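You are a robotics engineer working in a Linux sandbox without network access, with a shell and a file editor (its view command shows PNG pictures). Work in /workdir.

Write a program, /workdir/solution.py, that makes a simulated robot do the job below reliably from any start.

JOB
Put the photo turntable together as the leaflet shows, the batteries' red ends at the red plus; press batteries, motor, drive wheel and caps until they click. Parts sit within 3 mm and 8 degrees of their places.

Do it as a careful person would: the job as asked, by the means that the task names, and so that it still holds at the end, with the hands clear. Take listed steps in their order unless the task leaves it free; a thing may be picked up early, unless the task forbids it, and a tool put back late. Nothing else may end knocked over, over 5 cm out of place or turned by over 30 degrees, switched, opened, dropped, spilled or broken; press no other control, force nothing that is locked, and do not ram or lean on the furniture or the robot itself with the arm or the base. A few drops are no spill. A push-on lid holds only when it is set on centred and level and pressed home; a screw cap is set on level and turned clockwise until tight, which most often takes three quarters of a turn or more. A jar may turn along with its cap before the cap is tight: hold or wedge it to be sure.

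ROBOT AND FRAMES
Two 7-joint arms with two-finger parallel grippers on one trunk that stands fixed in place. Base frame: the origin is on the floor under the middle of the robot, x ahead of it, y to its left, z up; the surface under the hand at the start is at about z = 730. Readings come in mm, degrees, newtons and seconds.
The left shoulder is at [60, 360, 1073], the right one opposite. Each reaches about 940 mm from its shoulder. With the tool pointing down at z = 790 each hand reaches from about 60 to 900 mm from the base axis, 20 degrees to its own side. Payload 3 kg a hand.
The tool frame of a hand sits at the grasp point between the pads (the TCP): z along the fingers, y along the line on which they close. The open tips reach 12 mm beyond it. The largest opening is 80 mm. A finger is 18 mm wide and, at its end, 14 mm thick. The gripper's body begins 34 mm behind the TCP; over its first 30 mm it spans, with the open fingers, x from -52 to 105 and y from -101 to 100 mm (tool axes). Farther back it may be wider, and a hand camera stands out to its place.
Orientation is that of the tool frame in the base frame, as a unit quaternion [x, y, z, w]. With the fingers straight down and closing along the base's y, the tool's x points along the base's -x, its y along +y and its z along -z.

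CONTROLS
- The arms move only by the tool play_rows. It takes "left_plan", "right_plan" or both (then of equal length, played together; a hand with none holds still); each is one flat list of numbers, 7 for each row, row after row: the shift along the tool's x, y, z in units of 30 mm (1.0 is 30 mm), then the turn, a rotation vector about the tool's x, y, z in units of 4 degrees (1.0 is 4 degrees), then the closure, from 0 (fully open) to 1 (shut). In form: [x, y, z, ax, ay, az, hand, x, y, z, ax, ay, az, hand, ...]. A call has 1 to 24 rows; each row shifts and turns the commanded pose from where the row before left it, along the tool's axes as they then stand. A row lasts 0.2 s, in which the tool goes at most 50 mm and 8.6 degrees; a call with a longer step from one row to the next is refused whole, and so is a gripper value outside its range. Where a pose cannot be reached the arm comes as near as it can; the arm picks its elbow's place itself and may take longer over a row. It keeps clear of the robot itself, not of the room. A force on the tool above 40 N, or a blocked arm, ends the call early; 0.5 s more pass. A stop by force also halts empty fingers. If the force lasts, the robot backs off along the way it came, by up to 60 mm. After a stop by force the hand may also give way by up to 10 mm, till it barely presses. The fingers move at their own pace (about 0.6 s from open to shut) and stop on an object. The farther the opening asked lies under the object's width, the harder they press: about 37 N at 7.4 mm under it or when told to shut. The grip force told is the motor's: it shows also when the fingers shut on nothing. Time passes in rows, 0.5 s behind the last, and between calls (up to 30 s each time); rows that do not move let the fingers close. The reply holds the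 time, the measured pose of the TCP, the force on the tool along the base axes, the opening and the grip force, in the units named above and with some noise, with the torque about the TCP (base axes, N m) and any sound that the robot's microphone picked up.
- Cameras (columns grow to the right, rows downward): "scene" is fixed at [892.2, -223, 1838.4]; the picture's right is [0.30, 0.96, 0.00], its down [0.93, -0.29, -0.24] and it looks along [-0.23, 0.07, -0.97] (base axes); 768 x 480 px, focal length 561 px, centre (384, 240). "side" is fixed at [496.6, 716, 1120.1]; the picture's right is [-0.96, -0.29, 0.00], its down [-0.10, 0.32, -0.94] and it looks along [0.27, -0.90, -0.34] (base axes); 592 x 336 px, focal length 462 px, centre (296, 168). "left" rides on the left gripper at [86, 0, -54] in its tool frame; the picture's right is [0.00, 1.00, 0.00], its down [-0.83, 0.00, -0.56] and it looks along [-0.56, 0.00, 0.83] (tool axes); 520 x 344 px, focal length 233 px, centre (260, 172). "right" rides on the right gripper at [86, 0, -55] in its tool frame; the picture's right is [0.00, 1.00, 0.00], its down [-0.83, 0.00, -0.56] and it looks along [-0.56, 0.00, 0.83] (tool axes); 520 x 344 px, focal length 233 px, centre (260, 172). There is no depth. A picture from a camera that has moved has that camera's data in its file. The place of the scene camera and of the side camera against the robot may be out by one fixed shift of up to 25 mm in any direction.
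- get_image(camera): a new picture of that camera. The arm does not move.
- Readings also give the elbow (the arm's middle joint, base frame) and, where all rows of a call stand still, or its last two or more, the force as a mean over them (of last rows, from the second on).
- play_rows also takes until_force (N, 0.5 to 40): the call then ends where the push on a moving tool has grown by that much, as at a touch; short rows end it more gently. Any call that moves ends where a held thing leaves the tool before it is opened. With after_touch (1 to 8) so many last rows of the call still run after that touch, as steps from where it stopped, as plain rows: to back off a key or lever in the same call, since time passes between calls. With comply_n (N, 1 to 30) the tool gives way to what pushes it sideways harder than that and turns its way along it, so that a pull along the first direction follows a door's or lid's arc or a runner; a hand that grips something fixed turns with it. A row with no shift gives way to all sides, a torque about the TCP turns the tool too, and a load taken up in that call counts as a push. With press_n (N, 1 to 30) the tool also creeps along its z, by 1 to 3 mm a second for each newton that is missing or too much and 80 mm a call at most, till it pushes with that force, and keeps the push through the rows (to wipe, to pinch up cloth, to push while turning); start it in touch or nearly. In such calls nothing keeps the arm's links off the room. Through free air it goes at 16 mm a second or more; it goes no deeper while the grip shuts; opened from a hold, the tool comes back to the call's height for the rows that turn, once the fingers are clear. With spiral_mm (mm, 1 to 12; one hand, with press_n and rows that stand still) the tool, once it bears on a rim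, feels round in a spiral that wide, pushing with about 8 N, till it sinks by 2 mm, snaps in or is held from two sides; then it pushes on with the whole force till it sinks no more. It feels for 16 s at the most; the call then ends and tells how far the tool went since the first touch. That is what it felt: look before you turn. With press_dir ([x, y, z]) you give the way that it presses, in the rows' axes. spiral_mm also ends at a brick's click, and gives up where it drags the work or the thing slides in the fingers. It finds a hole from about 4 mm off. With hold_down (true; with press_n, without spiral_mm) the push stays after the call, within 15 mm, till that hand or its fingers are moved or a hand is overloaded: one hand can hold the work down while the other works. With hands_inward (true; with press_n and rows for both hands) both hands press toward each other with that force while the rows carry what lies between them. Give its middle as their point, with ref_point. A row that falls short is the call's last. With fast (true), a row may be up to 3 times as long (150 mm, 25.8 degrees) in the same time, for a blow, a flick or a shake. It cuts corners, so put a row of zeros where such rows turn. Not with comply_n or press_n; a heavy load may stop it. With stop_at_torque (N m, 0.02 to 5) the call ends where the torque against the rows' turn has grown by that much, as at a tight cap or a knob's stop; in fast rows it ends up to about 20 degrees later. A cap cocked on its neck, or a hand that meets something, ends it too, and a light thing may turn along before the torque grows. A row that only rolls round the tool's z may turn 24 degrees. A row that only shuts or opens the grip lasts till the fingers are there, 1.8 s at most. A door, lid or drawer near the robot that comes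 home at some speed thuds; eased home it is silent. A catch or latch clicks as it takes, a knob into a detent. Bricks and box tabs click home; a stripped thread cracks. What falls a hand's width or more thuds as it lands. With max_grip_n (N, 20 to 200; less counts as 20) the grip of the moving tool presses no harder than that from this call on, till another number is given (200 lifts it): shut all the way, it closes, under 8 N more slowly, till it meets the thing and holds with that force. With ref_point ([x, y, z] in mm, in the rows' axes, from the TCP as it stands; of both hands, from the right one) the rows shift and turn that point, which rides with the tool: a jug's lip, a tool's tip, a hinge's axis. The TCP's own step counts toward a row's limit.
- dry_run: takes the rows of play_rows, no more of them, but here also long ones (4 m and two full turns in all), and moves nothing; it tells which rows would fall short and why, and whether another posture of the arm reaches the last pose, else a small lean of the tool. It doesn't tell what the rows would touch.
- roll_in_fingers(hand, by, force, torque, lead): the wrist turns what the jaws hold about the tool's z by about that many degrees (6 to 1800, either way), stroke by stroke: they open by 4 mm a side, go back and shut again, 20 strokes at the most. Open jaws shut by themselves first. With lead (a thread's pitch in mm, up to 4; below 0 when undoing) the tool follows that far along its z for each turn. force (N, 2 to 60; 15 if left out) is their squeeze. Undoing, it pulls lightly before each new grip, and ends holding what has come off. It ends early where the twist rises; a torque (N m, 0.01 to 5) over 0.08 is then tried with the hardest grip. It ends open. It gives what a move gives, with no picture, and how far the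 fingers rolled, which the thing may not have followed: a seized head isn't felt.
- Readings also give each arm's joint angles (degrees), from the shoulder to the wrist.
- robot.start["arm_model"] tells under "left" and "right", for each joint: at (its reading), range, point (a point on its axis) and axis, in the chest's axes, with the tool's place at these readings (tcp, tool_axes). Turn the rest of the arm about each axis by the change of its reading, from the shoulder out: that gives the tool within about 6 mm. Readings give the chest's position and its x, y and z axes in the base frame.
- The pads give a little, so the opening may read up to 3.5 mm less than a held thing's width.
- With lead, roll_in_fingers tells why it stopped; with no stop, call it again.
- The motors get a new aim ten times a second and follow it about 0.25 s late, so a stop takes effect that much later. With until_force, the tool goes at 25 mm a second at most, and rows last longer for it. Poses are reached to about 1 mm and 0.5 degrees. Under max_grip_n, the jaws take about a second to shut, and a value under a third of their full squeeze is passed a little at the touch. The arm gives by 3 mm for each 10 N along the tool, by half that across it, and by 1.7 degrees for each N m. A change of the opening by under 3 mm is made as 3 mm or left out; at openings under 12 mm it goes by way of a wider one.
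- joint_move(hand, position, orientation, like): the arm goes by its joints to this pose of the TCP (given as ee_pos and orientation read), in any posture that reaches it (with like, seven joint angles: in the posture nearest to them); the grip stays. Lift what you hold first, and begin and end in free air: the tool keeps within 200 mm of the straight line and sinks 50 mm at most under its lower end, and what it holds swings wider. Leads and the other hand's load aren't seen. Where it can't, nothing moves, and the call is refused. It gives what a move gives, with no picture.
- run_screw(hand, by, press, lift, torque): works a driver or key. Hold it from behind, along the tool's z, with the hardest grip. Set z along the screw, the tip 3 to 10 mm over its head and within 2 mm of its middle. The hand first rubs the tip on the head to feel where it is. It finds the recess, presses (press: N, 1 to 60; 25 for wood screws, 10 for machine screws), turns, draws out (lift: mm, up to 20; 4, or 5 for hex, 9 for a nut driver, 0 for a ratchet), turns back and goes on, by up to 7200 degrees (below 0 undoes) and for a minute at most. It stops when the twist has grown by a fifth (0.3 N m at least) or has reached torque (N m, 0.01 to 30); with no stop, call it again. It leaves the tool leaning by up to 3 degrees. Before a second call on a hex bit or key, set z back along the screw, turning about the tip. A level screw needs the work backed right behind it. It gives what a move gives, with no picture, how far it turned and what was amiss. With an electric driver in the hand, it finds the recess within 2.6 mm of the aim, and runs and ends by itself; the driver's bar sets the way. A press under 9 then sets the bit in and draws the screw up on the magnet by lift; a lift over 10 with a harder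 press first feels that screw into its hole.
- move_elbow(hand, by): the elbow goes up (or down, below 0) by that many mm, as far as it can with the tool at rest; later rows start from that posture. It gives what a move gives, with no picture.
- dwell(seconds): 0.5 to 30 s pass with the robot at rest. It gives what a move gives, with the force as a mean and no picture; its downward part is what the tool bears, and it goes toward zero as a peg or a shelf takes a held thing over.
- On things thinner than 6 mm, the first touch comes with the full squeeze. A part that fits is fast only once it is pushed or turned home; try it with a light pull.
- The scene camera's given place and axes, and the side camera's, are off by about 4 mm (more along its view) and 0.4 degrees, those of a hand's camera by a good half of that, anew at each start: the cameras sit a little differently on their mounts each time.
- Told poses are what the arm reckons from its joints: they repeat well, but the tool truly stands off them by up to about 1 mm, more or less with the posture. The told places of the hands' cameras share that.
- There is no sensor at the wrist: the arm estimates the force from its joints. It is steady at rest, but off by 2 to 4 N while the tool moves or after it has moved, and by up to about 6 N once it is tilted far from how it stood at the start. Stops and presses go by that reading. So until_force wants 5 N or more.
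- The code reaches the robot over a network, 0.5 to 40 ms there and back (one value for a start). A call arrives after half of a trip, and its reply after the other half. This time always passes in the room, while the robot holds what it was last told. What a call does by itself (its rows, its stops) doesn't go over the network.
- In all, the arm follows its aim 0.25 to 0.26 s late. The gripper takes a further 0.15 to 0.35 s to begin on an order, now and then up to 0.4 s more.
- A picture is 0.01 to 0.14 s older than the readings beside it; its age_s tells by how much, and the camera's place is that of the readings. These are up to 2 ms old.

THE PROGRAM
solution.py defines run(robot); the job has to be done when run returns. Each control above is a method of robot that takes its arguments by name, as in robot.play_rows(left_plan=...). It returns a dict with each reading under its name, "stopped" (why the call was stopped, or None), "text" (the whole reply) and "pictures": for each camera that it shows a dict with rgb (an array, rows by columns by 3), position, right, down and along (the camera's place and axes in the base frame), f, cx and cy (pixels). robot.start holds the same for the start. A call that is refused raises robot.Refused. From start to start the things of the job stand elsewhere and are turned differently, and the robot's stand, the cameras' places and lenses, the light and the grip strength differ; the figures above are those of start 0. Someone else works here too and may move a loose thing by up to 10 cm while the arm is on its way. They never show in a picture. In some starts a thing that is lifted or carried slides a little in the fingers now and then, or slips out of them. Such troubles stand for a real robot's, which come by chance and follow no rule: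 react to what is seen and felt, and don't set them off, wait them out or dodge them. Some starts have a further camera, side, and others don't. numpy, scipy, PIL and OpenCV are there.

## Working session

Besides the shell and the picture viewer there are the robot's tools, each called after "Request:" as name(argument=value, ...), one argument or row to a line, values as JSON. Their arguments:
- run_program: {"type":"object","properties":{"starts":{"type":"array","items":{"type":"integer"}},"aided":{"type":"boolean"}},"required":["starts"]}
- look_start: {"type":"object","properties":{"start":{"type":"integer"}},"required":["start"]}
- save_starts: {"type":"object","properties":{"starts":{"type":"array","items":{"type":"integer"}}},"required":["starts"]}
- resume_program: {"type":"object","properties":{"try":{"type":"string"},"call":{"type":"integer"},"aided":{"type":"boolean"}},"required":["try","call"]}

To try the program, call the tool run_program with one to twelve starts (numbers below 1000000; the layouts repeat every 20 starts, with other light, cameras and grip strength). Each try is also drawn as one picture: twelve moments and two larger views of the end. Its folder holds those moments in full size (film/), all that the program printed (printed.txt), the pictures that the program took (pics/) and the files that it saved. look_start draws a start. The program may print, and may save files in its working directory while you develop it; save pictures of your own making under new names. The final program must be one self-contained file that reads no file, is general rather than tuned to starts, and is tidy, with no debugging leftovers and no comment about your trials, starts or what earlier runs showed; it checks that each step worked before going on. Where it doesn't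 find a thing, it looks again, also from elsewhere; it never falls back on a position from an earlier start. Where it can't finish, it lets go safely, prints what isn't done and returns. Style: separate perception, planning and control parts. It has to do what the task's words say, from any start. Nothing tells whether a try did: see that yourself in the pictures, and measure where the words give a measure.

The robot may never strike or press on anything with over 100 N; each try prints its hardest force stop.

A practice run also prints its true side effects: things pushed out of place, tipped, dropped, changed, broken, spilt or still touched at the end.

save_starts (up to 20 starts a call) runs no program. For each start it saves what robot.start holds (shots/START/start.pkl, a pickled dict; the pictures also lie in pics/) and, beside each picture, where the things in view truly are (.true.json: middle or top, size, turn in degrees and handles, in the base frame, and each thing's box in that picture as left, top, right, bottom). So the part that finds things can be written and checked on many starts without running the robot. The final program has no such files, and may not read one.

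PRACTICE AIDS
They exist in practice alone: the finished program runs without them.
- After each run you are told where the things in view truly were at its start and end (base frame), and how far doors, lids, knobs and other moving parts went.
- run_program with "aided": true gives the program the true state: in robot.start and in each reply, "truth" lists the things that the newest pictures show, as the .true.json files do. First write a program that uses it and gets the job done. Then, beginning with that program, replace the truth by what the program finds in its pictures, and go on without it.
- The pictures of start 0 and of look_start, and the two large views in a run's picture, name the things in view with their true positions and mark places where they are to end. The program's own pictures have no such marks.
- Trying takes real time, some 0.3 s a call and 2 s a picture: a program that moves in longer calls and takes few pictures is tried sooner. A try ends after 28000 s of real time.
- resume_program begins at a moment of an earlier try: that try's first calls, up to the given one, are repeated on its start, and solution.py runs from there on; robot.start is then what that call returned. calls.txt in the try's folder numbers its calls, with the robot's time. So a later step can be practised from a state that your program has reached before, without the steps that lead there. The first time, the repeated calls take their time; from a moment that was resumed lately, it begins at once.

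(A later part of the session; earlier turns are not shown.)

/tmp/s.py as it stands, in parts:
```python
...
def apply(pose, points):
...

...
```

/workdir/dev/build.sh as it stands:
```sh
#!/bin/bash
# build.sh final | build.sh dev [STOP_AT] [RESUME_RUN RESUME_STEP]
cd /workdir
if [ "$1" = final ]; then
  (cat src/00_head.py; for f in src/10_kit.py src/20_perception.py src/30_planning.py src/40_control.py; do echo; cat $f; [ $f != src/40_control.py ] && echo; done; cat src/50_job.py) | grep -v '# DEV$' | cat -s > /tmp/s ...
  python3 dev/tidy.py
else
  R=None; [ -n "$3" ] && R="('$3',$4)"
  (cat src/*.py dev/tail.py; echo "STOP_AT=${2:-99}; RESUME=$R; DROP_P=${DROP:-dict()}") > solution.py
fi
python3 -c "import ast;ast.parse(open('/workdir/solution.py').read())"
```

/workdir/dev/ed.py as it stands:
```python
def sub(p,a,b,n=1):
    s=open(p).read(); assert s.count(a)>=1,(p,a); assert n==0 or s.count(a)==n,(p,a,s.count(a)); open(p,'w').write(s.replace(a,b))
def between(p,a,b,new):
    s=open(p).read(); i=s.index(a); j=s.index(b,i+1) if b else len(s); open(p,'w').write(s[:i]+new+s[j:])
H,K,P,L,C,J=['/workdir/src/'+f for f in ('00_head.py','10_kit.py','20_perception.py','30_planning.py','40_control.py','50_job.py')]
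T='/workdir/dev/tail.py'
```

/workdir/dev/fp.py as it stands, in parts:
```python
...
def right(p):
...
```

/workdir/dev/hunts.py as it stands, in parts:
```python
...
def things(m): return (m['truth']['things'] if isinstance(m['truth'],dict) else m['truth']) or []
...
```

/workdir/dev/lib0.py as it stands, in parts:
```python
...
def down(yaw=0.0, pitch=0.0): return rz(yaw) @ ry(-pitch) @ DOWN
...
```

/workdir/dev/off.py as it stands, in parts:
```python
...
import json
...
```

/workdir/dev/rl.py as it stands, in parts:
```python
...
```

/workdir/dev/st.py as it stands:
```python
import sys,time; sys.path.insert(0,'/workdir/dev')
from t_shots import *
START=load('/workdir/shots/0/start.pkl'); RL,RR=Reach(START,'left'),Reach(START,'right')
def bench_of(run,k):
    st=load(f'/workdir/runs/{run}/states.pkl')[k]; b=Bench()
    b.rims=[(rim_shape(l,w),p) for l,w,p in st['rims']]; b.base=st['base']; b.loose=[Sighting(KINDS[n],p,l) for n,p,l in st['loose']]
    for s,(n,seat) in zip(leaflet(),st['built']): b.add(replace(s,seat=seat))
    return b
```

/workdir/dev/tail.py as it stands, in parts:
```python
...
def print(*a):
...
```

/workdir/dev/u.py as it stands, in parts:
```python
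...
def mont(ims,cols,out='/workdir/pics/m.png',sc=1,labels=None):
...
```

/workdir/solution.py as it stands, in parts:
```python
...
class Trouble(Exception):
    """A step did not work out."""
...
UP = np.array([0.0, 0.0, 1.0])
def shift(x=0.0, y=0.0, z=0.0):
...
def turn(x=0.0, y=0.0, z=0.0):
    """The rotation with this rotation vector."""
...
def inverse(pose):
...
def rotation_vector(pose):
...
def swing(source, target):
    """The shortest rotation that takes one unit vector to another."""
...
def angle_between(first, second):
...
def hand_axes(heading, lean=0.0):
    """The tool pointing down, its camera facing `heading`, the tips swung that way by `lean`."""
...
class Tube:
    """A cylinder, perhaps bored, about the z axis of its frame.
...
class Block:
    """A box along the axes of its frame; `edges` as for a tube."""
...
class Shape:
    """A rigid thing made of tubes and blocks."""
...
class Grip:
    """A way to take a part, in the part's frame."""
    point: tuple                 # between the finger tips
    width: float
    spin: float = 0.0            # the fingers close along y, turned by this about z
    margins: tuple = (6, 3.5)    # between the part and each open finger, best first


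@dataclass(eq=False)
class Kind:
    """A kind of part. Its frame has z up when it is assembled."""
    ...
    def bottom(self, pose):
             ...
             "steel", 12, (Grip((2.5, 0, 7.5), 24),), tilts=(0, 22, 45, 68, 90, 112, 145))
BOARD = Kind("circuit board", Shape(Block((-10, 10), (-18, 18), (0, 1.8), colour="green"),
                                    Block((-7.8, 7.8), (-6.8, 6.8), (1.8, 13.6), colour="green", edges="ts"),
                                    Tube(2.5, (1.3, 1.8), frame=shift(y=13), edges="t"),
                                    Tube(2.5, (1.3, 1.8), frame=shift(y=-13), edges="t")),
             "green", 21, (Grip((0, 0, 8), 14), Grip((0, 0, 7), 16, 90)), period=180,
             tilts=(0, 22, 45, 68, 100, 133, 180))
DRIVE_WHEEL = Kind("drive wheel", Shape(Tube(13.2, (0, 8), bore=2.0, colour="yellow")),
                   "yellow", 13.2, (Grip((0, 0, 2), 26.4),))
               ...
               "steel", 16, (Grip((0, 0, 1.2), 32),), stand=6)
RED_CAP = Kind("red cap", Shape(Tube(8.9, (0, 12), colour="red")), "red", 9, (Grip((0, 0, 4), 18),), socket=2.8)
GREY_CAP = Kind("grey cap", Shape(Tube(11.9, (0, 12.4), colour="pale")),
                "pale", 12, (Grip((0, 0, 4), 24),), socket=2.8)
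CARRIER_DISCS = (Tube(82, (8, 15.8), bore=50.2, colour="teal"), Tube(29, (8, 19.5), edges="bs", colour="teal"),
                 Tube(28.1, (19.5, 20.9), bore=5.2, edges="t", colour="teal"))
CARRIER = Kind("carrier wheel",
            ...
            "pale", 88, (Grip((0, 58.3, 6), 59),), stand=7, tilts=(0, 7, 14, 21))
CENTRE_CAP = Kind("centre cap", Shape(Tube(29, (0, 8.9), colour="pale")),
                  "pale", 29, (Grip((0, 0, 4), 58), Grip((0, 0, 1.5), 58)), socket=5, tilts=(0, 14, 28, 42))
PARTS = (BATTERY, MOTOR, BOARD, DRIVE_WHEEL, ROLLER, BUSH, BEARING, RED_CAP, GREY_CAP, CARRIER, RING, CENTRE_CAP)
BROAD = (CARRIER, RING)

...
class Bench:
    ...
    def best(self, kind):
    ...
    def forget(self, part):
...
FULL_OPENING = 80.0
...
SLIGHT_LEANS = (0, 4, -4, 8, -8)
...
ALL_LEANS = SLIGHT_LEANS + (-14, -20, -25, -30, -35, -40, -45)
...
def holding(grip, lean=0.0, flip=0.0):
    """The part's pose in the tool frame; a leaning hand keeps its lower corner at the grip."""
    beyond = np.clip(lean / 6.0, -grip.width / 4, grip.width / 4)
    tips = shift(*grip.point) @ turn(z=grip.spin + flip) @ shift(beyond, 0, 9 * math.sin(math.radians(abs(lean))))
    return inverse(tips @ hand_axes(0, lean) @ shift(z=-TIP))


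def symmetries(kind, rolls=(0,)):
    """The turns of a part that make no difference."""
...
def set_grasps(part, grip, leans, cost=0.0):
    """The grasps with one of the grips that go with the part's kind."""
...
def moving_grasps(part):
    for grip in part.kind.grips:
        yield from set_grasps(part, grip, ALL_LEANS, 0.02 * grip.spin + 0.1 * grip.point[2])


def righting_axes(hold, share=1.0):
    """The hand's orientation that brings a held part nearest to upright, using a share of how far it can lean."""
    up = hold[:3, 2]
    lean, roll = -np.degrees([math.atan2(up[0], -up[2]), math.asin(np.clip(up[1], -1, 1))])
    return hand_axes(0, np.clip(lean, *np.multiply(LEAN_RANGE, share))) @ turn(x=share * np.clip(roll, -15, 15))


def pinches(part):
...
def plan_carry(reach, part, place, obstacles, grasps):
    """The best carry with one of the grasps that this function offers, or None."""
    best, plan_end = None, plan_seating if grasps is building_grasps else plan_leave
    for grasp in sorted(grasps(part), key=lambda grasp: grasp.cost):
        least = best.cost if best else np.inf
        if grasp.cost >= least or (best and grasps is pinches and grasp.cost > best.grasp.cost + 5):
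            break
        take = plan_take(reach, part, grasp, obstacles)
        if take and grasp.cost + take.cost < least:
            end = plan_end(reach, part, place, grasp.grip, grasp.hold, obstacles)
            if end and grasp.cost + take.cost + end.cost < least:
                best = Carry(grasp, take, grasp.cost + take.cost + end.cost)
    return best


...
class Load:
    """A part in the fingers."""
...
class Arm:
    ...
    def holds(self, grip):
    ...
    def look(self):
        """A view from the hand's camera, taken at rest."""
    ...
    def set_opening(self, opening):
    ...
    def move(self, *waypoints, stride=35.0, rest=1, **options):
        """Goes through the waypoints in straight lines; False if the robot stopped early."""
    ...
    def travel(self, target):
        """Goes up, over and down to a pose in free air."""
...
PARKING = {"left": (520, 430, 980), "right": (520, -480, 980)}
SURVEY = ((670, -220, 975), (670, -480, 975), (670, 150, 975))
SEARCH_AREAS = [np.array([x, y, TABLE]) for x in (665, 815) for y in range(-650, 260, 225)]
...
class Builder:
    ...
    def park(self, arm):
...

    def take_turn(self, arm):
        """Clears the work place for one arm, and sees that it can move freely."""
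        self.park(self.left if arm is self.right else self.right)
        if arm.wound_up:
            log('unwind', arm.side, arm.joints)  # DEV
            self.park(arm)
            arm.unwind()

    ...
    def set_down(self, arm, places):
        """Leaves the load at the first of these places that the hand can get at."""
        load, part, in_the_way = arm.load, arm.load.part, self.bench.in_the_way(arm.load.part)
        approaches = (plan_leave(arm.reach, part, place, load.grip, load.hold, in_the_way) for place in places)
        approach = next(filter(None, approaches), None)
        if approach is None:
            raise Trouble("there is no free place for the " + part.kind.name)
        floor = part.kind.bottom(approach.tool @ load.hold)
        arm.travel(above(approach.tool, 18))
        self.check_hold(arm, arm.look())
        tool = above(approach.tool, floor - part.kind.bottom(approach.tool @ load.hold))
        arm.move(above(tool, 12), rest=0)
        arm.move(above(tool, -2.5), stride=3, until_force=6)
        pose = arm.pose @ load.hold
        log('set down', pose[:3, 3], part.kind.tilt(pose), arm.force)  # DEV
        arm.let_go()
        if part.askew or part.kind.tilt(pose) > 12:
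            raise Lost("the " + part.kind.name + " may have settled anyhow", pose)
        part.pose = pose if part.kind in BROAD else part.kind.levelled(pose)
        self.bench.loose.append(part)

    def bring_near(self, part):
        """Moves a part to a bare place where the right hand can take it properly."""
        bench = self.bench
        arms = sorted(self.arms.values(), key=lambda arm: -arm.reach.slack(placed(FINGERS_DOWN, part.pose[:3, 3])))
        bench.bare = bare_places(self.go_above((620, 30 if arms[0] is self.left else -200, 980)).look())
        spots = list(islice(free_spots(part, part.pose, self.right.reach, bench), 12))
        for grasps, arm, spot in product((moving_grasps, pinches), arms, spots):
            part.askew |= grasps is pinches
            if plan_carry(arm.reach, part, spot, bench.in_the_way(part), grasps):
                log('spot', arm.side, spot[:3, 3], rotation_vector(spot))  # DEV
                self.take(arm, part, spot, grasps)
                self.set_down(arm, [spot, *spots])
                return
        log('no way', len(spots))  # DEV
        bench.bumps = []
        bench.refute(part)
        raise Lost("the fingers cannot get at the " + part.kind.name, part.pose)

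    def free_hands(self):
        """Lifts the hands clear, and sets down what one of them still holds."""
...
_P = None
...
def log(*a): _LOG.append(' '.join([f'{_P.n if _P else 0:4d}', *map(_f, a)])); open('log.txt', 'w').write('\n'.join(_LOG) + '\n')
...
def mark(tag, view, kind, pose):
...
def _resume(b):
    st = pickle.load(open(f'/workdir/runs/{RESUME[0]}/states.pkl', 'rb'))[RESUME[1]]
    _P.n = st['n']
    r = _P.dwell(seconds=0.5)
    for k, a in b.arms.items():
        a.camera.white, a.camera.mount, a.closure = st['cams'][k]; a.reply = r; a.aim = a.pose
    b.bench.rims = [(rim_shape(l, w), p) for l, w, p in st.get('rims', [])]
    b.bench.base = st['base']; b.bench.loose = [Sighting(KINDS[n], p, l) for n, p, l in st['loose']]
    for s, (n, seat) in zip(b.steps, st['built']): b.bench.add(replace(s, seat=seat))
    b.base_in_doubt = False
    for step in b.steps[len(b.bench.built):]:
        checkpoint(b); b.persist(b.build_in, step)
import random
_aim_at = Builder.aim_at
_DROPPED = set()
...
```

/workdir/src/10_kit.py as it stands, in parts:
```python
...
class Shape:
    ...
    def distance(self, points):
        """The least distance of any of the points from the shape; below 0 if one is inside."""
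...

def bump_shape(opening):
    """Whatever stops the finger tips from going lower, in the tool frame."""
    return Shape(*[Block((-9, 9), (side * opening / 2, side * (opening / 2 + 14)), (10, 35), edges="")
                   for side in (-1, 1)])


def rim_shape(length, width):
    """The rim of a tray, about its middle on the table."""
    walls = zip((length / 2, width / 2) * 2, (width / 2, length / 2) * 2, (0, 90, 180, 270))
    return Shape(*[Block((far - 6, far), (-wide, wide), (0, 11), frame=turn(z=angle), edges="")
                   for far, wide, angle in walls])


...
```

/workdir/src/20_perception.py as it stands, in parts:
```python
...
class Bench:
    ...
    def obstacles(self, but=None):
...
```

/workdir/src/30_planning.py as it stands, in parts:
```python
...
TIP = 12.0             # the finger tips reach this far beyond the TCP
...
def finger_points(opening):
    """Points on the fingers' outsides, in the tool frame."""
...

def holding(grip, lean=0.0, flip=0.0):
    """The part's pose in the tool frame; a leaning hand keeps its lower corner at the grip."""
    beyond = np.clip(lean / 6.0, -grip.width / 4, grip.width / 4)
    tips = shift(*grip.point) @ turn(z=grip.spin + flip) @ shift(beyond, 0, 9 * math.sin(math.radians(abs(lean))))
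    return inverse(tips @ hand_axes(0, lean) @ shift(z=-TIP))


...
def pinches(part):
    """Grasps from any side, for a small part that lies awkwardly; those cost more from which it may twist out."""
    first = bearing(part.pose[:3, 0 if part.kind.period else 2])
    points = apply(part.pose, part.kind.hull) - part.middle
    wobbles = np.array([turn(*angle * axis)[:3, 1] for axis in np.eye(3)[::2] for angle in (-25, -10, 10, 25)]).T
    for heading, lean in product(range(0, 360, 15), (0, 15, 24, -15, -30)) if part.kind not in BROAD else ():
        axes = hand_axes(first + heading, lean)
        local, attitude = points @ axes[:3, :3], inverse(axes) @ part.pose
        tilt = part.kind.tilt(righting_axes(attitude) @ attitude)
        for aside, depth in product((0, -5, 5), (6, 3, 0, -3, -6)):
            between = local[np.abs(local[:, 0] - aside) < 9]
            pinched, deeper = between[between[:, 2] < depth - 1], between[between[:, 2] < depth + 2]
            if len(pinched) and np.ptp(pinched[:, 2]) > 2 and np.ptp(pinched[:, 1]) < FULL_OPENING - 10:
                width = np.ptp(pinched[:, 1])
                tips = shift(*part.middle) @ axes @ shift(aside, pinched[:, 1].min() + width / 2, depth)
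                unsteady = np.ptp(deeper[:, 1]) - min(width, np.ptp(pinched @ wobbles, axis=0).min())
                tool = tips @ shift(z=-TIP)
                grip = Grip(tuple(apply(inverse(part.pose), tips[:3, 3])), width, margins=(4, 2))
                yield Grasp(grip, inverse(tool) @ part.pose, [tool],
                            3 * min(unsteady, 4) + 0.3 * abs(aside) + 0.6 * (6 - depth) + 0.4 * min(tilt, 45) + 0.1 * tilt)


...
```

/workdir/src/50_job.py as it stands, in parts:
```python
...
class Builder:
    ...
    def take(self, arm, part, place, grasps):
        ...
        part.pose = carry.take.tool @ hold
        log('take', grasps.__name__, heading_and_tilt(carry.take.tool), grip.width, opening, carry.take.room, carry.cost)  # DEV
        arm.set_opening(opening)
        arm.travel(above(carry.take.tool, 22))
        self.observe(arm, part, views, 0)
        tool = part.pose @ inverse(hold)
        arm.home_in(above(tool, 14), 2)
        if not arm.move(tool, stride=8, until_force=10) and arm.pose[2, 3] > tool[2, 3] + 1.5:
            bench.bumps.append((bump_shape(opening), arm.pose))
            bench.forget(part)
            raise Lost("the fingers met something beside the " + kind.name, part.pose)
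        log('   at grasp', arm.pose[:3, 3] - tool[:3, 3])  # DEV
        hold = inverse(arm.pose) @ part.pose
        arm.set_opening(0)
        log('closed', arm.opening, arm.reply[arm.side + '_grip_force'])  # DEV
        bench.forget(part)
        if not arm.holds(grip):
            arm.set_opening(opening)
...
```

```bash
cd /workdir; python3 - <<'E'
exec(open('/workdir/dev/ed.py').read())
sub(K,'''    margins: tuple = (6, 3.5)    # between the part and each open finger, best first
''','''    margins: tuple = (6, 3.5)    # between the part and each open finger, best first
    from_below: bool = False     # for a part that lies upside down
''')
between(K,'BOARD = Kind','DRIVE_WHEEL =','''BOARD = Kind("circuit board", Shape(Block((-10, 10), (-18, 18), (0, 1.8), colour="green"),
                                    Block((-7.8, 7.8), (-6.8, 6.8), (1.8, 13.6), colour="green", edges="ts"),
                                    Tube(2.5, (1.3, 1.8), frame=shift(y=13), edges="t"),
                                    Tube(2.5, (1.3, 1.8), frame=shift(y=-13), edges="t")),
             "green", 21, (Grip((0, 0, 8), 14), Grip((0, 0, 7), 16, 90), Grip((0, 0, 5.5), 20, 90, from_below=True)),
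             period=180, tilts=(0, 22, 45, 68, 100, 133, 180))
''')
between(K,'RED_CAP = Kind','CARRIER_DISCS =','''RED_CAP = Kind("red cap", Shape(Tube(8.9, (0, 12), colour="red")),
               "red", 9, (Grip((0, 0, 4), 18), Grip((0, 0, 4), 18, from_below=True)), socket=2.8)
GREY_CAP = Kind("grey cap", Shape(Tube(11.9, (0, 12.4), colour="pale")),
                "pale", 12, (Grip((0, 0, 4), 24), Grip((0, 0, 5), 24, from_below=True)), socket=2.8)
''')
between(K,'CENTRE_CAP = Kind','PARTS =','''CENTRE_CAP = Kind("centre cap", Shape(Tube(29, (0, 8.9), colour="pale")),
                  "pale", 29, (Grip((0, 0, 4), 58), Grip((0, 0, 1.5), 58), Grip((0, 0, 6), 58, from_below=True)),
                  socket=5, tilts=(0, 14, 28, 42))
''')
sub(L,'''    tips = shift(*grip.point) @ turn(z=grip.spin + flip) @ shift(beyond, 0, 9 * math.sin(math.radians(abs(lean))))
''','''    tips = shift(*grip.point) @ turn(z=grip.spin + flip) @ turn(x=180 * grip.from_below)
    tips = tips @ shift(beyond, 0, 9 * math.sin(math.radians(abs(lean))))
''')
sub(L,'''    for grip in part.kind.grips:
        yield from set_grasps(part, grip, ALL_LEANS, 0.02 * grip.spin + 0.1 * grip.point[2])
''','''    for grip in part.kind.grips:
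        if not grip.from_below:
            yield from set_grasps(part, grip, ALL_LEANS, 0.02 * grip.spin + 0.1 * grip.point[2])


def passing_grasps(part):
    """For passing a part that lies upside down to the other hand."""
    for grip in part.kind.grips:
        if grip.from_below:
            yield from set_grasps(part, grip, SLIGHT_LEANS + (-20, -30))
''')
sub(L,'''    best, plan_end = None, plan_seating if grasps is building_grasps else plan_leave
''','''    best, plan_end = None, {building_grasps: plan_seating, passing_grasps: None}.get(grasps, plan_leave)
''')
sub(L,'''            end = plan_end(reach, part, place, grasp.grip, grasp.hold, obstacles)
''','''            end = plan_end(reach, part, place, grasp.grip, grasp.hold, obstacles) if plan_end else take
''')
sub(J,'''SURVEY = ''','''MEETING = {"left": shift(640, 0, 920) @ turn(x=-90) @ hand_axes(0), "right": shift(640, 0, 920) @ hand_axes(90, 90)}
SURVEY = ''')
sub(J,'''    def take_turn(self, arm):
        """Clears the work place for one arm, and sees that it can move freely."""
        self.park(self.left if arm is self.right else self.right)
''','''    def other(self, arm):
        return self.left if arm is self.right else self.right

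    def take_turn(self, arm):
        """Clears the work place for one arm, and sees that it can move freely."""
        self.park(self.other(arm))
''')
sub(J,'''        floor = part.kind.bottom(approach.tool @ load.hold)
''','''        floor = part.kind.bottom(approach.tool @ load.hold)
        self.take_turn(arm)
''')
sub(J,'''    def bring_near(self, part):
''','''    def turn_over(self, giver):
        """Passes the load to the other hand, which takes it by its other end and sets it down."""
        taker, load = self.other(giver), giver.load
        kind, grip = load.part.kind, load.part.kind.grips[0]
        giver.travel(MEETING[giver.side] @ turn(y=-rotation_vector(swing(UP, load.hold[:3, 2]))[1]))
        pose = giver.pose @ load.hold
        tool = min((pose @ same @ inverse(holding(grip)) for same in symmetries(kind)),
                   key=lambda tool: angle_between(tool[:3, 0], MEETING[taker.side][:3, 0]))
        taker.set_opening(grip.width + 14)
        taker.travel(tool @ shift(z=-50))
        taker.move(tool @ shift(z=-1), stride=8, until_force=8)
        log('meet', giver.joints, taker.joints, (inverse(tool) @ taker.pose)[:3, 3], rotation_vector(inverse(tool) @ taker.pose), taker.force)  # DEV
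        mark('meet', taker.look(), kind, pose)  # DEV
        taker.set_opening(0)
        log('closed', taker.opening, taker.force)  # DEV
        if not taker.holds(grip):
            taker.set_opening(FULL_OPENING)
            raise Trouble("the other hand did not get hold of the " + kind.name)
        giver.load, taker.load = None, Load(load.part, grip, holding(grip))
        load.part.askew = False
        giver.set_opening(FULL_OPENING)
        giver.move(giver.aim @ shift(z=-40))
        self.free_hands()

    def bring_near(self, part):
''')
sub(J,'product((moving_grasps, pinches), arms, spots)','product((passing_grasps, moving_grasps, pinches), arms, spots)')
sub(J,'''                self.set_down(arm, [spot, *spots])
                return
''','''                return self.turn_over(arm) if grasps is passing_grasps else self.set_down(arm, [spot, *spots])
''')
sub(T,'''    _P.n = st['n']
''','''    _P.n = RESUME[2] if len(RESUME) > 2 else st['n']
''')
sub(T,'''    b.base_in_doubt = False
''','''    b.base_in_doubt = False
    if len(RESUME) > 2:
        b.bench.forget(b.bench.best(b.steps[len(b.bench.built)].kind)); b.lost_at = b.right.pose[:3, 3]
        for a in b.arms.values(): a.closure = min(1.0, max(0.0, 1 - round(a.opening) / 80))
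''')
E
grep -n "INJECT" runs/027_start330/log.txt; sed -n 155,162p runs/027_start330/calls.txt; dev/build.sh dev 4 027_start330 "3,159"; tail -1 solution.py
```

```text
102: 159 INJECT circuit board 0.29 [743.70 -136.40 830.10]
155 269.0 s play_rows
156 269.9 s play_rows
157 271.2 s play_rows
158 272.5 s play_rows
159 273.6 s play_rows
160 277.0 s play_rows
161 278.5 s play_rows
162 278.5 s get_image
STOP_AT=4; RESUME=('027_start330',3,159); DROP_P=dict()
```

```bash
cd /workdir; python3 - <<'E'
exec(open('/workdir/dev/ed.py').read())
sub(J,'''@ turn(y=-rotation_vector(swing(UP, load.hold[:3, 2]))[1]))''','''@ swing(load.hold[:3, 2], UP))''')
E
dev/build.sh dev 4 027_start330 "3,159"
```

```text
(no output)
```

Request:
resume_program(
  try="027_start330",
  call=159,
  aided=true,
)

```text
start 330: the program crashed; ended at 274 s after 0 calls; force stops 0; side effects: none; picture: runs/028_start330/film.png
truly, at the start (base frame, mm): turntable base middle [789.0, -195.0, 759.0], turned -92.0 degrees; roller middle [646.0, -363.0, 747.0], turned -88.0 degrees; roller middle [647.0, -415.0, 747.0], turned -88.0 degrees; roller middle [649.0, -467.0, 747.0], turned -88.0 degrees; roller middle [651.0, -519.0, 747.0], turned -88.0 degrees; roller middle [653.0, -571.0, 747.0], turned -88.0 degrees; roller middle [655.0, -623.0, 747.0], turned -88.0 degrees; circuit board middle [681.0, 54.0, 742.0], turned -91.0 degrees; brass bush middle [717.0, -366.0, 746.0], turned -88.0 degrees; thrust bearing middle [720.0, -431.0, 744.0], turned -88.0 degrees; carrier wheel middle [799.0, -550.0, 745.0], turned 5.0 degrees; platter ring middle [815.0, 162.0, 749.0], turned -91.0 degrees; battery middle [681.0, 209.0, 742.0], turned -91.0 degrees; battery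 middle [680.0, 129.0, 742.0], turned -91.0 degrees; motor middle [782.0, -363.0, 748.0], turned -88.0 degrees; drive wheel middle [822.0, -427.0, 739.0], turned 178.0 degrees
truly, at the end (base frame, mm): turntable base middle [728.0, -192.0, 759.0], turned -92.0 degrees; roller middle [646.0, -363.0, 747.0], turned -88.0 degrees; roller middle [647.0, -415.0, 747.0], turned -88.0 degrees; roller middle [649.0, -467.0, 747.0], turned -88.0 degrees; roller middle [651.0, -519.0, 747.0], turned -88.0 degrees; roller middle [653.0, -571.0, 747.0], turned -88.0 degrees; roller middle [655.0, -623.0, 747.0], turned -88.0 degrees; circuit board middle [871.0, -136.0, 737.0], turned -65.0 degrees; brass bush middle [717.0, -366.0, 746.0], turned -88.0 degrees; thrust bearing middle [720.0, -431.0, 744.0], turned -88.0 degrees; carrier wheel middle [799.0, -550.0, 745.0], turned 5.0 degrees; platter ring middle [815.0, 162.0, 749.0], turned -91.0 degrees; battery middle [718.0, -191.0, 753.0], turned -92.0 degrees; battery middle [781.0, -194.0, 754.0], turned -92.0 degrees; motor middle [748.0, -229.0, 755.0], turned -80.0 degrees; drive wheel middle [822.0, -427.0, 739.0], turned 178.0 degrees
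Traceback (most recent call last):
  File "solution.py", line 2120, in run
    _RNG = random.Random(int(robot.start['pictures']['left']['rgb'].sum()))
                             ~~~~~~~~~~~~~~~~~~~~~~~^^^^^^^^
KeyError: 'left'
```

```bash
cd /workdir; python3 - <<'E'
exec(open('/workdir/dev/ed.py').read())
sub(T,"random.Random(int(robot.start['pictures']['left']['rgb'].sum()))","random.Random(1 if RESUME else int(robot.start['pictures']['left']['rgb'].sum()))")
E
dev/build.sh dev 4 027_start330 "3,159"
```

```text
(no output)
```

Request:
resume_program(
  try="027_start330",
  call=159,
  aided=true,
)

```text
start 330: the program ran to its end; ended at 383 s after 60 calls; force stops 0; side effects: none; picture: runs/029_start330/film.png
truly, at the start (base frame, mm): turntable base middle [789.0, -195.0, 759.0], turned -92.0 degrees; roller middle [646.0, -363.0, 747.0], turned -88.0 degrees; roller middle [647.0, -415.0, 747.0], turned -88.0 degrees; roller middle [649.0, -467.0, 747.0], turned -88.0 degrees; roller middle [651.0, -519.0, 747.0], turned -88.0 degrees; roller middle [653.0, -571.0, 747.0], turned -88.0 degrees; roller middle [655.0, -623.0, 747.0], turned -88.0 degrees; circuit board middle [681.0, 54.0, 742.0], turned -91.0 degrees; brass bush middle [717.0, -366.0, 746.0], turned -88.0 degrees; thrust bearing middle [720.0, -431.0, 744.0], turned -88.0 degrees; carrier wheel middle [799.0, -550.0, 745.0], turned 5.0 degrees; platter ring middle [815.0, 162.0, 749.0], turned -91.0 degrees; battery middle [681.0, 209.0, 742.0], turned -91.0 degrees; battery middle [680.0, 129.0, 742.0], turned -91.0 degrees; motor middle [782.0, -363.0, 748.0], turned -88.0 degrees; drive wheel middle [822.0, -427.0, 739.0], turned 178.0 degrees
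truly, at the end (base frame, mm): turntable base middle [728.0, -192.0, 759.0], turned -92.0 degrees; roller middle [646.0, -363.0, 747.0], turned -88.0 degrees; roller middle [647.0, -415.0, 747.0], turned -88.0 degrees; roller middle [649.0, -467.0, 747.0], turned -88.0 degrees; roller middle [651.0, -519.0, 747.0], turned -88.0 degrees; roller middle [653.0, -571.0, 747.0], turned -88.0 degrees; roller middle [655.0, -623.0, 747.0], turned -88.0 degrees; circuit board middle [751.0, -155.0, 752.0], turned -92.0 degrees; brass bush middle [717.0, -366.0, 746.0], turned -88.0 degrees; thrust bearing middle [720.0, -431.0, 744.0], turned -88.0 degrees; carrier wheel middle [799.0, -550.0, 745.0], turned 5.0 degrees; platter ring middle [815.0, 162.0, 749.0], turned -91.0 degrees; battery middle [718.0, -191.0, 753.0], turned -92.0 degrees; battery middle [781.0, -194.0, 754.0], turned -92.0 degrees; motor middle [748.0, -229.0, 755.0], turned -80.0 degrees; drive wheel middle [822.0, -427.0, 739.0], turned 178.0 degrees
```

```bash
cd /workdir; d=$(ls -d runs/*_start330 | tail -1); echo $d; python3 dev/rl.py $(basename $d) 3 | cut -c1-200 | head -60; grep meet $d/log.txt
```

```text
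runs/029_start330
 160 === step 3 circuit board t 274 real 4 (0 50 24 83 -23 51 -58) (10 -7 -18 141 -3 46 -6)
 165 strays 120 (([870 -135 743] 177 0.79) ([862 -140 742] 173 0.48))
 169 strays 14 (([871 -135 743] 178 0.81) ([870 -135 741] 3 0.55))
 171 spot right [716 39 735] [0 0 0]
 174 observe circuit board [871 -136 743] [-95 -151 1.23] 0.88
 174 take passing_grasps (-154 [12 -25 0]) 20 32 0.52 33
 177 observe circuit board [871 -135 743] [151 -96 -1.68] 0.91
 181 closed 18 41
 187 meet (-35 61 67 113 13 20 -94) (11 39 2.20 107 100 81 -57) [0.75 0.05 -0.38] [0.09 -0.14 -0.11] [-0.10 2.60 -0.50]
 189 closed 12 [0.30 2.30 -0.70]
 196 set down [691 49 736] 0.07 [-1.20 2.00 -0.20]
 201 observe circuit board [692 48 734] [0 0 -0.01] 0.85
 201 take building_grasps (-0.01 [0 0 0]) 14 26 25 3.33
 204 observe circuit board [692 48 735] [0 0 0.29] 0.88
 208 closed 12 40
 219 placed [-0.05 -0.12 0] [0 -0.02 -0.05] 0.76
 187 meet (-35.00 61.90 67.60 113.00 13.20 20.00 -94.50) (11.20 39.10 2.20 107.20 100.40 81.70 -57.40) [0.75 0.05 -0.38] [0.09 -0.14 -0.11] [-0.10 2.60 -0.50]
```

```bash
cd /workdir; ls runs/029_start330/film | head -20; python3 - <<'E'
exec(open('/workdir/dev/off.py').read())
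import glob
M=[m for m in load('/workdir/runs/029_start330/marks.pkl') if m['tag']=='meet']
fs=sorted(glob.glob('/workdir/runs/029_start330/film/*.png'))
print(fs)
mont([gam(M[0]['pic']['rgb'],.8)]+[cv2.resize(np.array(Image.open(f).convert('RGB')),(520,325)) for f in fs[3:8]],3)
E
```

```text
00_273s.png
01_296s.png
02_296s.png
03_313s.png
04_313s.png
05_330s.png
06_330s.png
07_350s.png
08_350s.png
09_369s.png
10_369s.png
11_383s.png
['/workdir/runs/029_start330/film/00_273s.png', '/workdir/runs/029_start330/film/01_296s.png', '/workdir/runs/029_start330/film/02_296s.png', '/workdir/runs/029_start330/film/03_313s.png', '/workdir/runs/029_start330/film/04_313s.png', '/workdir/runs/029_start330/film/05_330s.png', '/workdir/runs/029_start330/film/06_330s.png', '/workdir/runs/029_start330/film/07_350s.png', '/workdir/runs/029_start330/film/08_350s.png', '/workdir/runs/029_start330/film/09_369s.png', '/workdir/runs/029_start330/film/10_369s.png', '/workdir/runs/029_start330/film/11_383s.png']
```

View /workdir/pics/m.png

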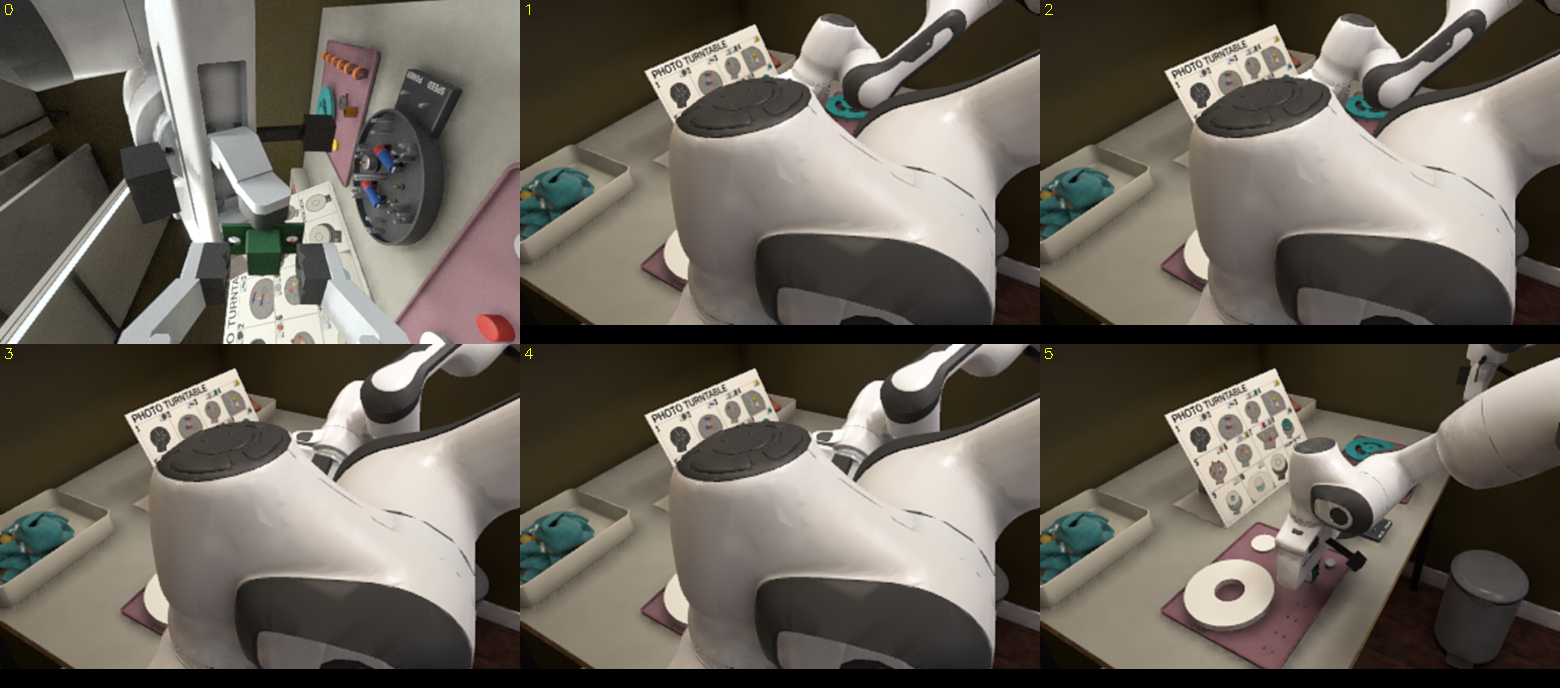

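```bash
cd /workdir; sed -i 's/shift(640, 0, 920)/shift(640, 0, 950)/g' src/50_job.py; dev/build.sh dev 14 027_start331 "13,386"
```

```text
(no output)
```

Request:
resume_program(
  try="027_start331",
  call=386,
  aided=true,
)

```text
start 331: the program ran to its end; ended at 669 s after 62 calls; force stops 0; side effects: none; picture: runs/030_start331/film.png
truly, at the start (base frame, mm): turntable base middle [781.0, -201.0, 759.0], turned -92.0 degrees; roller middle [667.0, -349.0, 747.0], turned -90.0 degrees; roller middle [667.0, -401.0, 747.0], turned -90.0 degrees; roller middle [666.0, -453.0, 747.0], turned -90.0 degrees; roller middle [666.0, -505.0, 747.0], turned -90.0 degrees; roller middle [666.0, -557.0, 747.0], turned -90.0 degrees; roller middle [665.0, -609.0, 747.0], turned -90.0 degrees; circuit board middle [696.0, 36.0, 742.0], turned -89.0 degrees; brass bush middle [738.0, -354.0, 746.0], turned -90.0 degrees; thrust bearing middle [738.0, -419.0, 744.0], turned -90.0 degrees; carrier wheel middle [810.0, -587.0, 745.0], turned 44.0 degrees; platter ring middle [849.0, 155.0, 749.0], turned 13.0 degrees; battery middle [692.0, 191.0, 742.0], turned -89.0 degrees; battery middle [693.0, 111.0, 742.0], turned -89.0 degrees; motor middle [803.0, -355.0, 748.0], turned -90.0 degrees; drive wheel middle [835.0, -441.0, 739.0], turned 91.0 degrees
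truly, at the end (base frame, mm): turntable base middle [731.0, -201.0, 759.0], turned -92.0 degrees; roller middle [754.0, -131.0, 759.0], turned -93.0 degrees; roller middle [748.0, -273.0, 759.0], turned -92.0 degrees; roller middle [813.0, -168.0, 759.0], turned -152.0 degrees; roller middle [811.0, -239.0, 759.0], turned 148.0 degrees; roller middle [688.0, -235.0, 759.0], turned -152.0 degrees; roller middle [691.0, -164.0, 759.0], turned 148.0 degrees; circuit board middle [753.0, -164.0, 752.0], turned -92.0 degrees; brass bush middle [751.0, -202.0, 753.0], turned -138.0 degrees; thrust bearing middle [751.0, -202.0, 767.0], turned -2.0 degrees; carrier wheel middle [810.0, -587.0, 745.0], turned 44.0 degrees; platter ring middle [849.0, 155.0, 749.0], turned 13.0 degrees; battery middle [720.0, -200.0, 753.0], turned -92.0 degrees; battery middle [784.0, -203.0, 753.0], turned -92.0 degrees; motor middle [750.0, -238.0, 755.0], turned -51.0 degrees; drive wheel middle [750.0, -238.0, 765.0], turned 179.0 degrees
```

```bash
cd /workdir; d=$(ls -d runs/*_start331 | tail -1); echo $d; python3 dev/rl.py $(basename $d) 13 | cut -c1-200 | head -40; dev/build.sh dev 99 025_start314 "17,529"
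```

```text
runs/030_start331
 387 === step 13 red cap t 573 real 1093 (19 51 6 77 -6 52 27) (5 -7 -14 141 -2 46 -7)
 392 strays 120 (([762 -58 747] 177 0.86))
 396 strays 14 (([762 -58 747] 178 0.92) ([763 -62 756] 147 0.37))
 398 spot right [746 -12 735] [0 0 0]
 400 observe red cap [762 -58 747] [154 88 3.91] 0.92
 400 take passing_grasps (-0.39 [0.01 -2.89 0]) 18 30 2.42 3.26
 403 observe red cap [762 -58 747] [179 -0.62 2.80] 0.95
 407 closed 16 35
 413 meet (-45 94 80 113 9.30 22 -108) (9.60 35 4.60 107 98 80 -54) [0.52 1.14 -0.80] [-0.10 0.18 0.18] [-2.90 -1.90 0.40]
 415 closed 17 [-2.80 -1.90 2.10]
 423 set down [697 22 735] 0.30 [-0.70 0 4.90]
 426 unwind right (-92 -23 77 137 29 51 -35)
 429 observe red cap [698 22 734] [0 0 0.11] 0.92
 429 take building_grasps (0.11 [0 0 0]) 18 30 18 2.50
 432 observe red cap [697 22 735] [0 0 0.11] 0.88
 436 closed 17 35
 448 placed [1.65 -0.14 0.01] [-0.01 -0.02 0] 0.81
```

Request:
resume_program(
  try="025_start314",
  call=529,
  aided=true,
)

```text
start 314: the program ran to its end; ended at 876 s after 69 calls; force stops 0; side effects: none; picture: runs/031_start314/film.png
truly, at the start (base frame, mm): turntable base middle [785.0, -200.0, 759.0], turned -90.0 degrees; roller middle [659.0, -358.0, 747.0], turned -88.0 degrees; roller middle [661.0, -410.0, 747.0], turned -88.0 degrees; roller middle [663.0, -461.0, 747.0], turned -88.0 degrees; roller middle [665.0, -513.0, 747.0], turned -88.0 degrees; roller middle [667.0, -565.0, 747.0], turned -88.0 degrees; roller middle [669.0, -617.0, 747.0], turned -88.0 degrees; circuit board middle [687.0, 43.0, 742.0], turned -92.0 degrees; brass bush middle [731.0, -360.0, 746.0], turned -88.0 degrees; thrust bearing middle [733.0, -425.0, 744.0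], turned -88.0 degrees; carrier wheel middle [834.0, -582.0, 745.0], turned 19.0 degrees; platter ring middle [824.0, 148.0, 749.0], turned -92.0 degrees; battery middle [691.0, 198.0, 742.0], turned -92.0 degrees; battery middle [688.0, 118.0, 742.0], turned -92.0 degrees; motor middle [796.0, -357.0, 748.0], turned -88.0 degrees; drive wheel middle [798.0, -422.0, 739.0], turned -88.0 degrees
truly, at the end (base frame, mm): turntable base middle [730.0, -202.0, 759.0], turned -92.0 degrees; roller middle [749.0, -274.0, 759.0], turned -92.0 degrees; roller middle [753.0, -133.0, 759.0], turned -92.0 degrees; roller middle [813.0, -169.0, 759.0], turned -152.0 degrees; roller middle [689.0, -236.0, 759.0], turned -152.0 degrees; circuit board middle [752.0, -164.0, 752.0], turned -92.0 degrees; brass bush middle [751.0, -202.0, 753.0], turned -45.0 degrees; thrust bearing middle [751.0, -203.0, 767.0], turned 0.0 degrees; carrier wheel middle [751.0, -203.0, 772.0], turned 28.0 degrees; platter ring middle [751.0, -203.0, 785.0], turned -109.0 degrees; battery middle [719.0, -201.0, 753.0], turned -92.0 degrees; battery middle [783.0, -204.0, 753.0], turned -91.0 degrees; motor middle [750.0, -239.0, 755.0], turned -44.0 degrees; drive wheel middle [750.0, -239.0, 765.0], turned 1.0 degrees; centre cap middle [751.0, -203.0, 788.0], turned -131.0 degrees; speed knob middle [640.0, -179.0, 749.0], turned -94.0 degrees
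The turntable is put together.
```

```bash
cd /workdir; d=$(ls -d runs/*_start314 | tail -1); echo $d; python3 dev/rl.py $(basename $d) 17 | cut -c1-200 | head -40
```

```text
runs/031_start314
 530 === step 17 centre cap t 759 real 1515 (3 50 18 82 -18 51 46) (0 -7 -8 141 -1 46 -7)
 535 strays 120 (([734 -60 748] 171 0.91) ([686 -104 750] 42 0.39))
 539 strays 14 (([735 -60 747] 172 0.96))
 541 spot right [722 23 735] [0 0 0]
 543 observe centre cap [735 -60 747] [127 118 -8.93] 0.96
 543 take passing_grasps (86 [-8.26 0.32 0]) 58 70 2.50 4.82
 546 observe centre cap [735 -60 748] [126 118 -9.24] 0.93
 550 closed 56 34
 555 meet (-46 98 81 112 -0.90 23 -101) (4.90 36 10 107 97 77 -55) [0.01 1.08 -1.50] [-0.21 -0.05 0.24] [2.10 -0.80 -2.50]
 557 closed 56 [2.10 -0.60 -1.80]
 565 set down [722 23 734] 0.24 [0.50 1.50 6.30]
 568 unwind right (-128 10 113 138 -13 47 -4.90)
 571 observe centre cap [722 23 733] [0 0 0.12] 0.98
 571 take building_grasps (0.12 [0 0 0]) 58 70 37 6.50
 574 observe centre cap [722 23 734] [0 0 0.12] 0.87
 578 closed 56 34
 594 tips [0.50 -0.47 -1.80]
 597 placed [-1.82 0.04 0.02] [0.07 -0.15 0] 0.87
 597 PRINT The turntable is put together.
 598 end t 876
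```

```bash
cd /workdir; cp -r src dev/src_v5; python3 - <<'E'
exec(open('/workdir/dev/ed.py').read())
between(K,'def bump_shape','def rim_shape','')
sub(L,'''def holding(grip''','''def bump(tool, opening, obstacles):
    """Whatever has stopped the finger tips, as (shape, pose); most likely it is where they come near known things."""
    tips = [point for point in finger_points(opening) if point[2] == TIP]
    near = [point for point in tips
            if min(shape.distance(apply(inverse(pose) @ tool, [point])) for shape, pose in obstacles) < 2.5]
    return Shape(*[Block((x - 2, x + 2), (y - 2, y + 2), (TIP - 2, 35), edges="") for x, y, _ in near or tips]), tool


def holding(grip''')
sub(J,'''            bench.bumps.append((bump_shape(opening), arm.pose))
            bench.forget(part)
''','''            bench.forget(part)
            bench.bumps.append(bump(arm.pose, opening, bench.obstacles()))
''')
sub(J,'''            bench.bumps.append((bump_shape(opening), arm.pose))
''','''            bench.bumps.append(bump(arm.pose, opening, bench.obstacles()))
''')
sub(L,'''    for heading, lean in product(range(0, 360, 15)''','''    asides = [aside for aside in range(-15, 16, 5) if abs(aside) <= 0.6 * part.kind.radius]
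    for heading, lean in product(range(0, 360, 15)''')
sub(L,"product((0, -5, 5), (6, 3, 0, -3, -6))","product(asides, (6, 3, 0, -3, -6))")
E
dev/build.sh dev 2 025_start328 "1,101"
```

```text
(no output)
```

Request:
resume_program(
  try="025_start328",
  call=101,
  aided=true,
)

```text
start 328: the program ran to its end; ended at 217 s after 31 calls; force stops 0; side effects: none; picture: runs/032_start328/film.png
truly, at the start (base frame, mm): turntable base middle [778.0, -256.0, 759.0], turned -92.0 degrees; roller middle [630.0, -419.0, 747.0], turned -86.0 degrees; roller middle [634.0, -471.0, 747.0], turned -86.0 degrees; roller middle [637.0, -523.0, 747.0], turned -86.0 degrees; roller middle [640.0, -575.0, 747.0], turned -86.0 degrees; roller middle [644.0, -627.0, 747.0], turned -86.0 degrees; roller middle [647.0, -679.0, 747.0], turned -86.0 degrees; circuit board middle [686.0, -12.0, 742.0], turned -87.0 degrees; brass bush middle [702.0, -420.0, 746.0], turned -86.0 degrees; thrust bearing middle [706.0, -485.0, 744.0], turned -86.0 degrees; carrier wheel middle [757.0, -618.0, 745.0], turned -177.0 degrees; platter ring middle [813.0, 105.0, 749.0], turned -87.0 degrees; battery middle [676.0, 143.0, 742.0], turned -87.0 degrees; battery middle [681.0, 63.0, 742.0], turned -87.0 degrees; motor middle [767.0, -416.0, 748.0], turned -86.0 degrees; drive wheel middle [810.0, -483.0, 739.0], turned 134.0 degrees
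truly, at the end (base frame, mm): turntable base middle [737.0, -253.0, 759.0], turned -91.0 degrees; roller middle [630.0, -419.0, 747.0], turned -86.0 degrees; roller middle [634.0, -471.0, 747.0], turned -86.0 degrees; roller middle [637.0, -523.0, 747.0], turned -86.0 degrees; roller middle [640.0, -575.0, 747.0], turned -86.0 degrees; roller middle [644.0, -627.0, 747.0], turned -86.0 degrees; roller middle [647.0, -679.0, 747.0], turned -86.0 degrees; circuit board middle [686.0, -12.0, 742.0], turned -87.0 degrees; brass bush middle [702.0, -420.0, 746.0], turned -86.0 degrees; thrust bearing middle [706.0, -485.0, 744.0], turned -86.0 degrees; carrier wheel middle [757.0, -618.0, 745.0], turned -177.0 degrees; platter ring middle [813.0, 105.0, 749.0], turned -87.0 degrees; battery middle [726.0, -253.0, 753.0], turned -91.0 degrees; battery middle [790.0, -254.0, 753.0], turned -91.0 degrees; motor middle [767.0, -416.0, 748.0], turned -86.0 degrees; drive wheel middle [810.0, -483.0, 739.0], turned 134.0 degrees
```

```bash
cd /workdir; d=$(ls -d runs/*_start328 | tail -1); echo $d; python3 dev/rl.py $(basename $d) 1 | grep -v "strays 120" | cut -c1-200 | head -50; dev/build.sh dev 10 025_start317 "9,324"
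```

```text
runs/032_start328
 102 === step 1 battery t 170 real 256 (-24 44 35 107 -47 28 -49) (-10 -6 1 141 0 46 -9)
 111 strays 14 (([724 -204 749] 0 0.78) ([732 -191 749] 0 0.49))
 113 observe battery [723 -204 749] [-0.06 0.05 -122] 0.83
 113 take building_grasps (57 [-0.88 -8.83 0]) 14 21 0.53 17
 116 observe battery [723 -205 749] [4.81 -8.49 -121] 0.80
 120 closed 13 25
 132 placed [0.26 0.08 0.01] [0 0.09 0.49] 0.80
```

Request:
resume_program(
  try="025_start317",
  call=324,
  aided=true,
)

```text
start 317: the program ran to its end; ended at 649 s after 97 calls; force stops 0; side effects: none; picture: runs/033_start317/film.png
truly, at the start (base frame, mm): turntable base middle [790.0, -255.0, 759.0], turned -87.0 degrees; roller middle [669.0, -405.0, 747.0], turned -90.0 degrees; roller middle [669.0, -457.0, 747.0], turned -90.0 degrees; roller middle [669.0, -509.0, 747.0], turned -90.0 degrees; roller middle [669.0, -561.0, 747.0], turned -90.0 degrees; roller middle [669.0, -613.0, 747.0], turned -90.0 degrees; roller middle [669.0, -665.0, 747.0], turned -90.0 degrees; circuit board middle [681.0, 3.0, 742.0], turned -93.0 degrees; brass bush middle [740.0, -410.0, 746.0], turned -90.0 degrees; thrust bearing middle [740.0, -475.0, 744.0], turned -90.0 degrees; carrier wheel middle [805.0, -603.0, 745.0], turned -90.0 degrees; platter ring middle [820.0, 105.0, 749.0], turned -93.0 degrees; battery middle [688.0, 157.0, 742.0], turned -93.0 degrees; battery middle [684.0, 78.0, 742.0], turned -93.0 degrees; motor middle [805.0, -410.0, 748.0], turned -90.0 degrees; drive wheel middle [854.0, -475.0, 739.0], turned 127.0 degrees
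truly, at the end (base frame, mm): turntable base middle [745.0, -254.0, 759.0], turned -86.0 degrees; roller middle [760.0, -182.0, 759.0], turned -86.0 degrees; roller middle [824.0, -213.0, 759.0], turned -146.0 degrees; roller middle [828.0, -283.0, 759.0], turned 154.0 degrees; roller middle [670.0, -561.0, 747.0], turned -90.0 degrees; roller middle [770.0, -323.0, 759.0], turned -85.0 degrees; roller middle [702.0, -222.0, 759.0], turned 154.0 degrees; circuit board middle [763.0, -215.0, 752.0], turned -85.0 degrees; brass bush middle [742.0, -410.0, 746.0], turned -90.0 degrees; thrust bearing middle [742.0, -475.0, 744.0], turned -90.0 degrees; carrier wheel middle [806.0, -603.0, 745.0], turned -90.0 degrees; platter ring middle [820.0, 104.0, 749.0], turned -93.0 degrees; battery middle [734.0, -255.0, 753.0], turned -86.0 degrees; battery middle [798.0, -250.0, 753.0], turned -85.0 degrees; motor middle [768.0, -289.0, 755.0], turned -82.0 degrees; drive wheel middle [768.0, -289.0, 765.0], turned 176.0 degrees
```

```bash
cd /workdir; d=$(ls -d runs/*_start317 | tail -1); echo $d; python3 dev/rl.py $(basename $d) 9 | grep -v "strays 120" | cut -c1-200 | head -40
```

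```text
runs/033_start317
 325 === step 9 roller t 483 real 699 (-40 38 28 106 -26 42 -48) (5 -7 -14 141 -3 46 -7)
 334 strays 14 (([675 -477 746] 0 0.61))
 336 observe roller [675 -478 745] [0 0 -124] 0.59
 336 take building_grasps (55 [0 0 0]) 22 34 9.95 4.32
 339 observe roller [674 -478 746] [0 0 55] 0.59
 342 >> fingers met something beside the roller
 352 strays 14 (([675 -477 746] 0 0.59))
 354 spot right [813 -475 745] [0 0 0]
 356 observe roller [675 -477 746] [-0.42 0.78 55] 0.63
 356 take pinches (-34 [0 0 0]) 26 34 7.42 4.78
 359 observe roller [675 -477 746] [-0.45 0.84 55] 0.56
 362 >> fingers met something beside the roller
 372 strays 14 (([675 -477 746] 0 0.61))
 374 spot right [813 -469 745] [0 0 0]
 376 observe roller [675 -477 746] [1.50 -2.79 56] 0.64
 376 take pinches (146 [8.27 12 0]) 9.87 13 -0.33 25
 379 observe roller [675 -477 745] [0.82 -1.52 55] 0.49
 383 closed 8.90 35
 389 set down [814 -469 744] 0.07 [-0.30 -0.30 0.90]
 391 >> roller may have settled anyhow
 401 strays 14 (([811 -468 745] 0 0.67))
 403 observe roller [811 -467 742] [0 0 -90] 0.67
 403 take building_grasps (89 [0 0 0]) 22 34 23 4.18
 406 observe roller [811 -469 745] [0 0 90] 0.61
 410 closed 20 36
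 421 placed [1.01 -0.06 0] [0 0.05 0.77] 0.75
```

```bash
cd /workdir; cp -r src dev/src_v6; dev/build.sh dev; cat dev/sm.sh
```

```text
#!/bin/bash
# summary of runs: sm.sh RUNNUMBER
for d in /workdir/runs/$1_*; do echo "## $(basename $d) $(grep -c . $d/calls.txt) calls"; awk '/=== step/{st=$4" "$5} /PRINT|  ! [^t]|heard: [^s]/{print "   [" st "]", $0}' $d/log.txt | cut -c1-${2:-150} | head -${3:-14}; done
```

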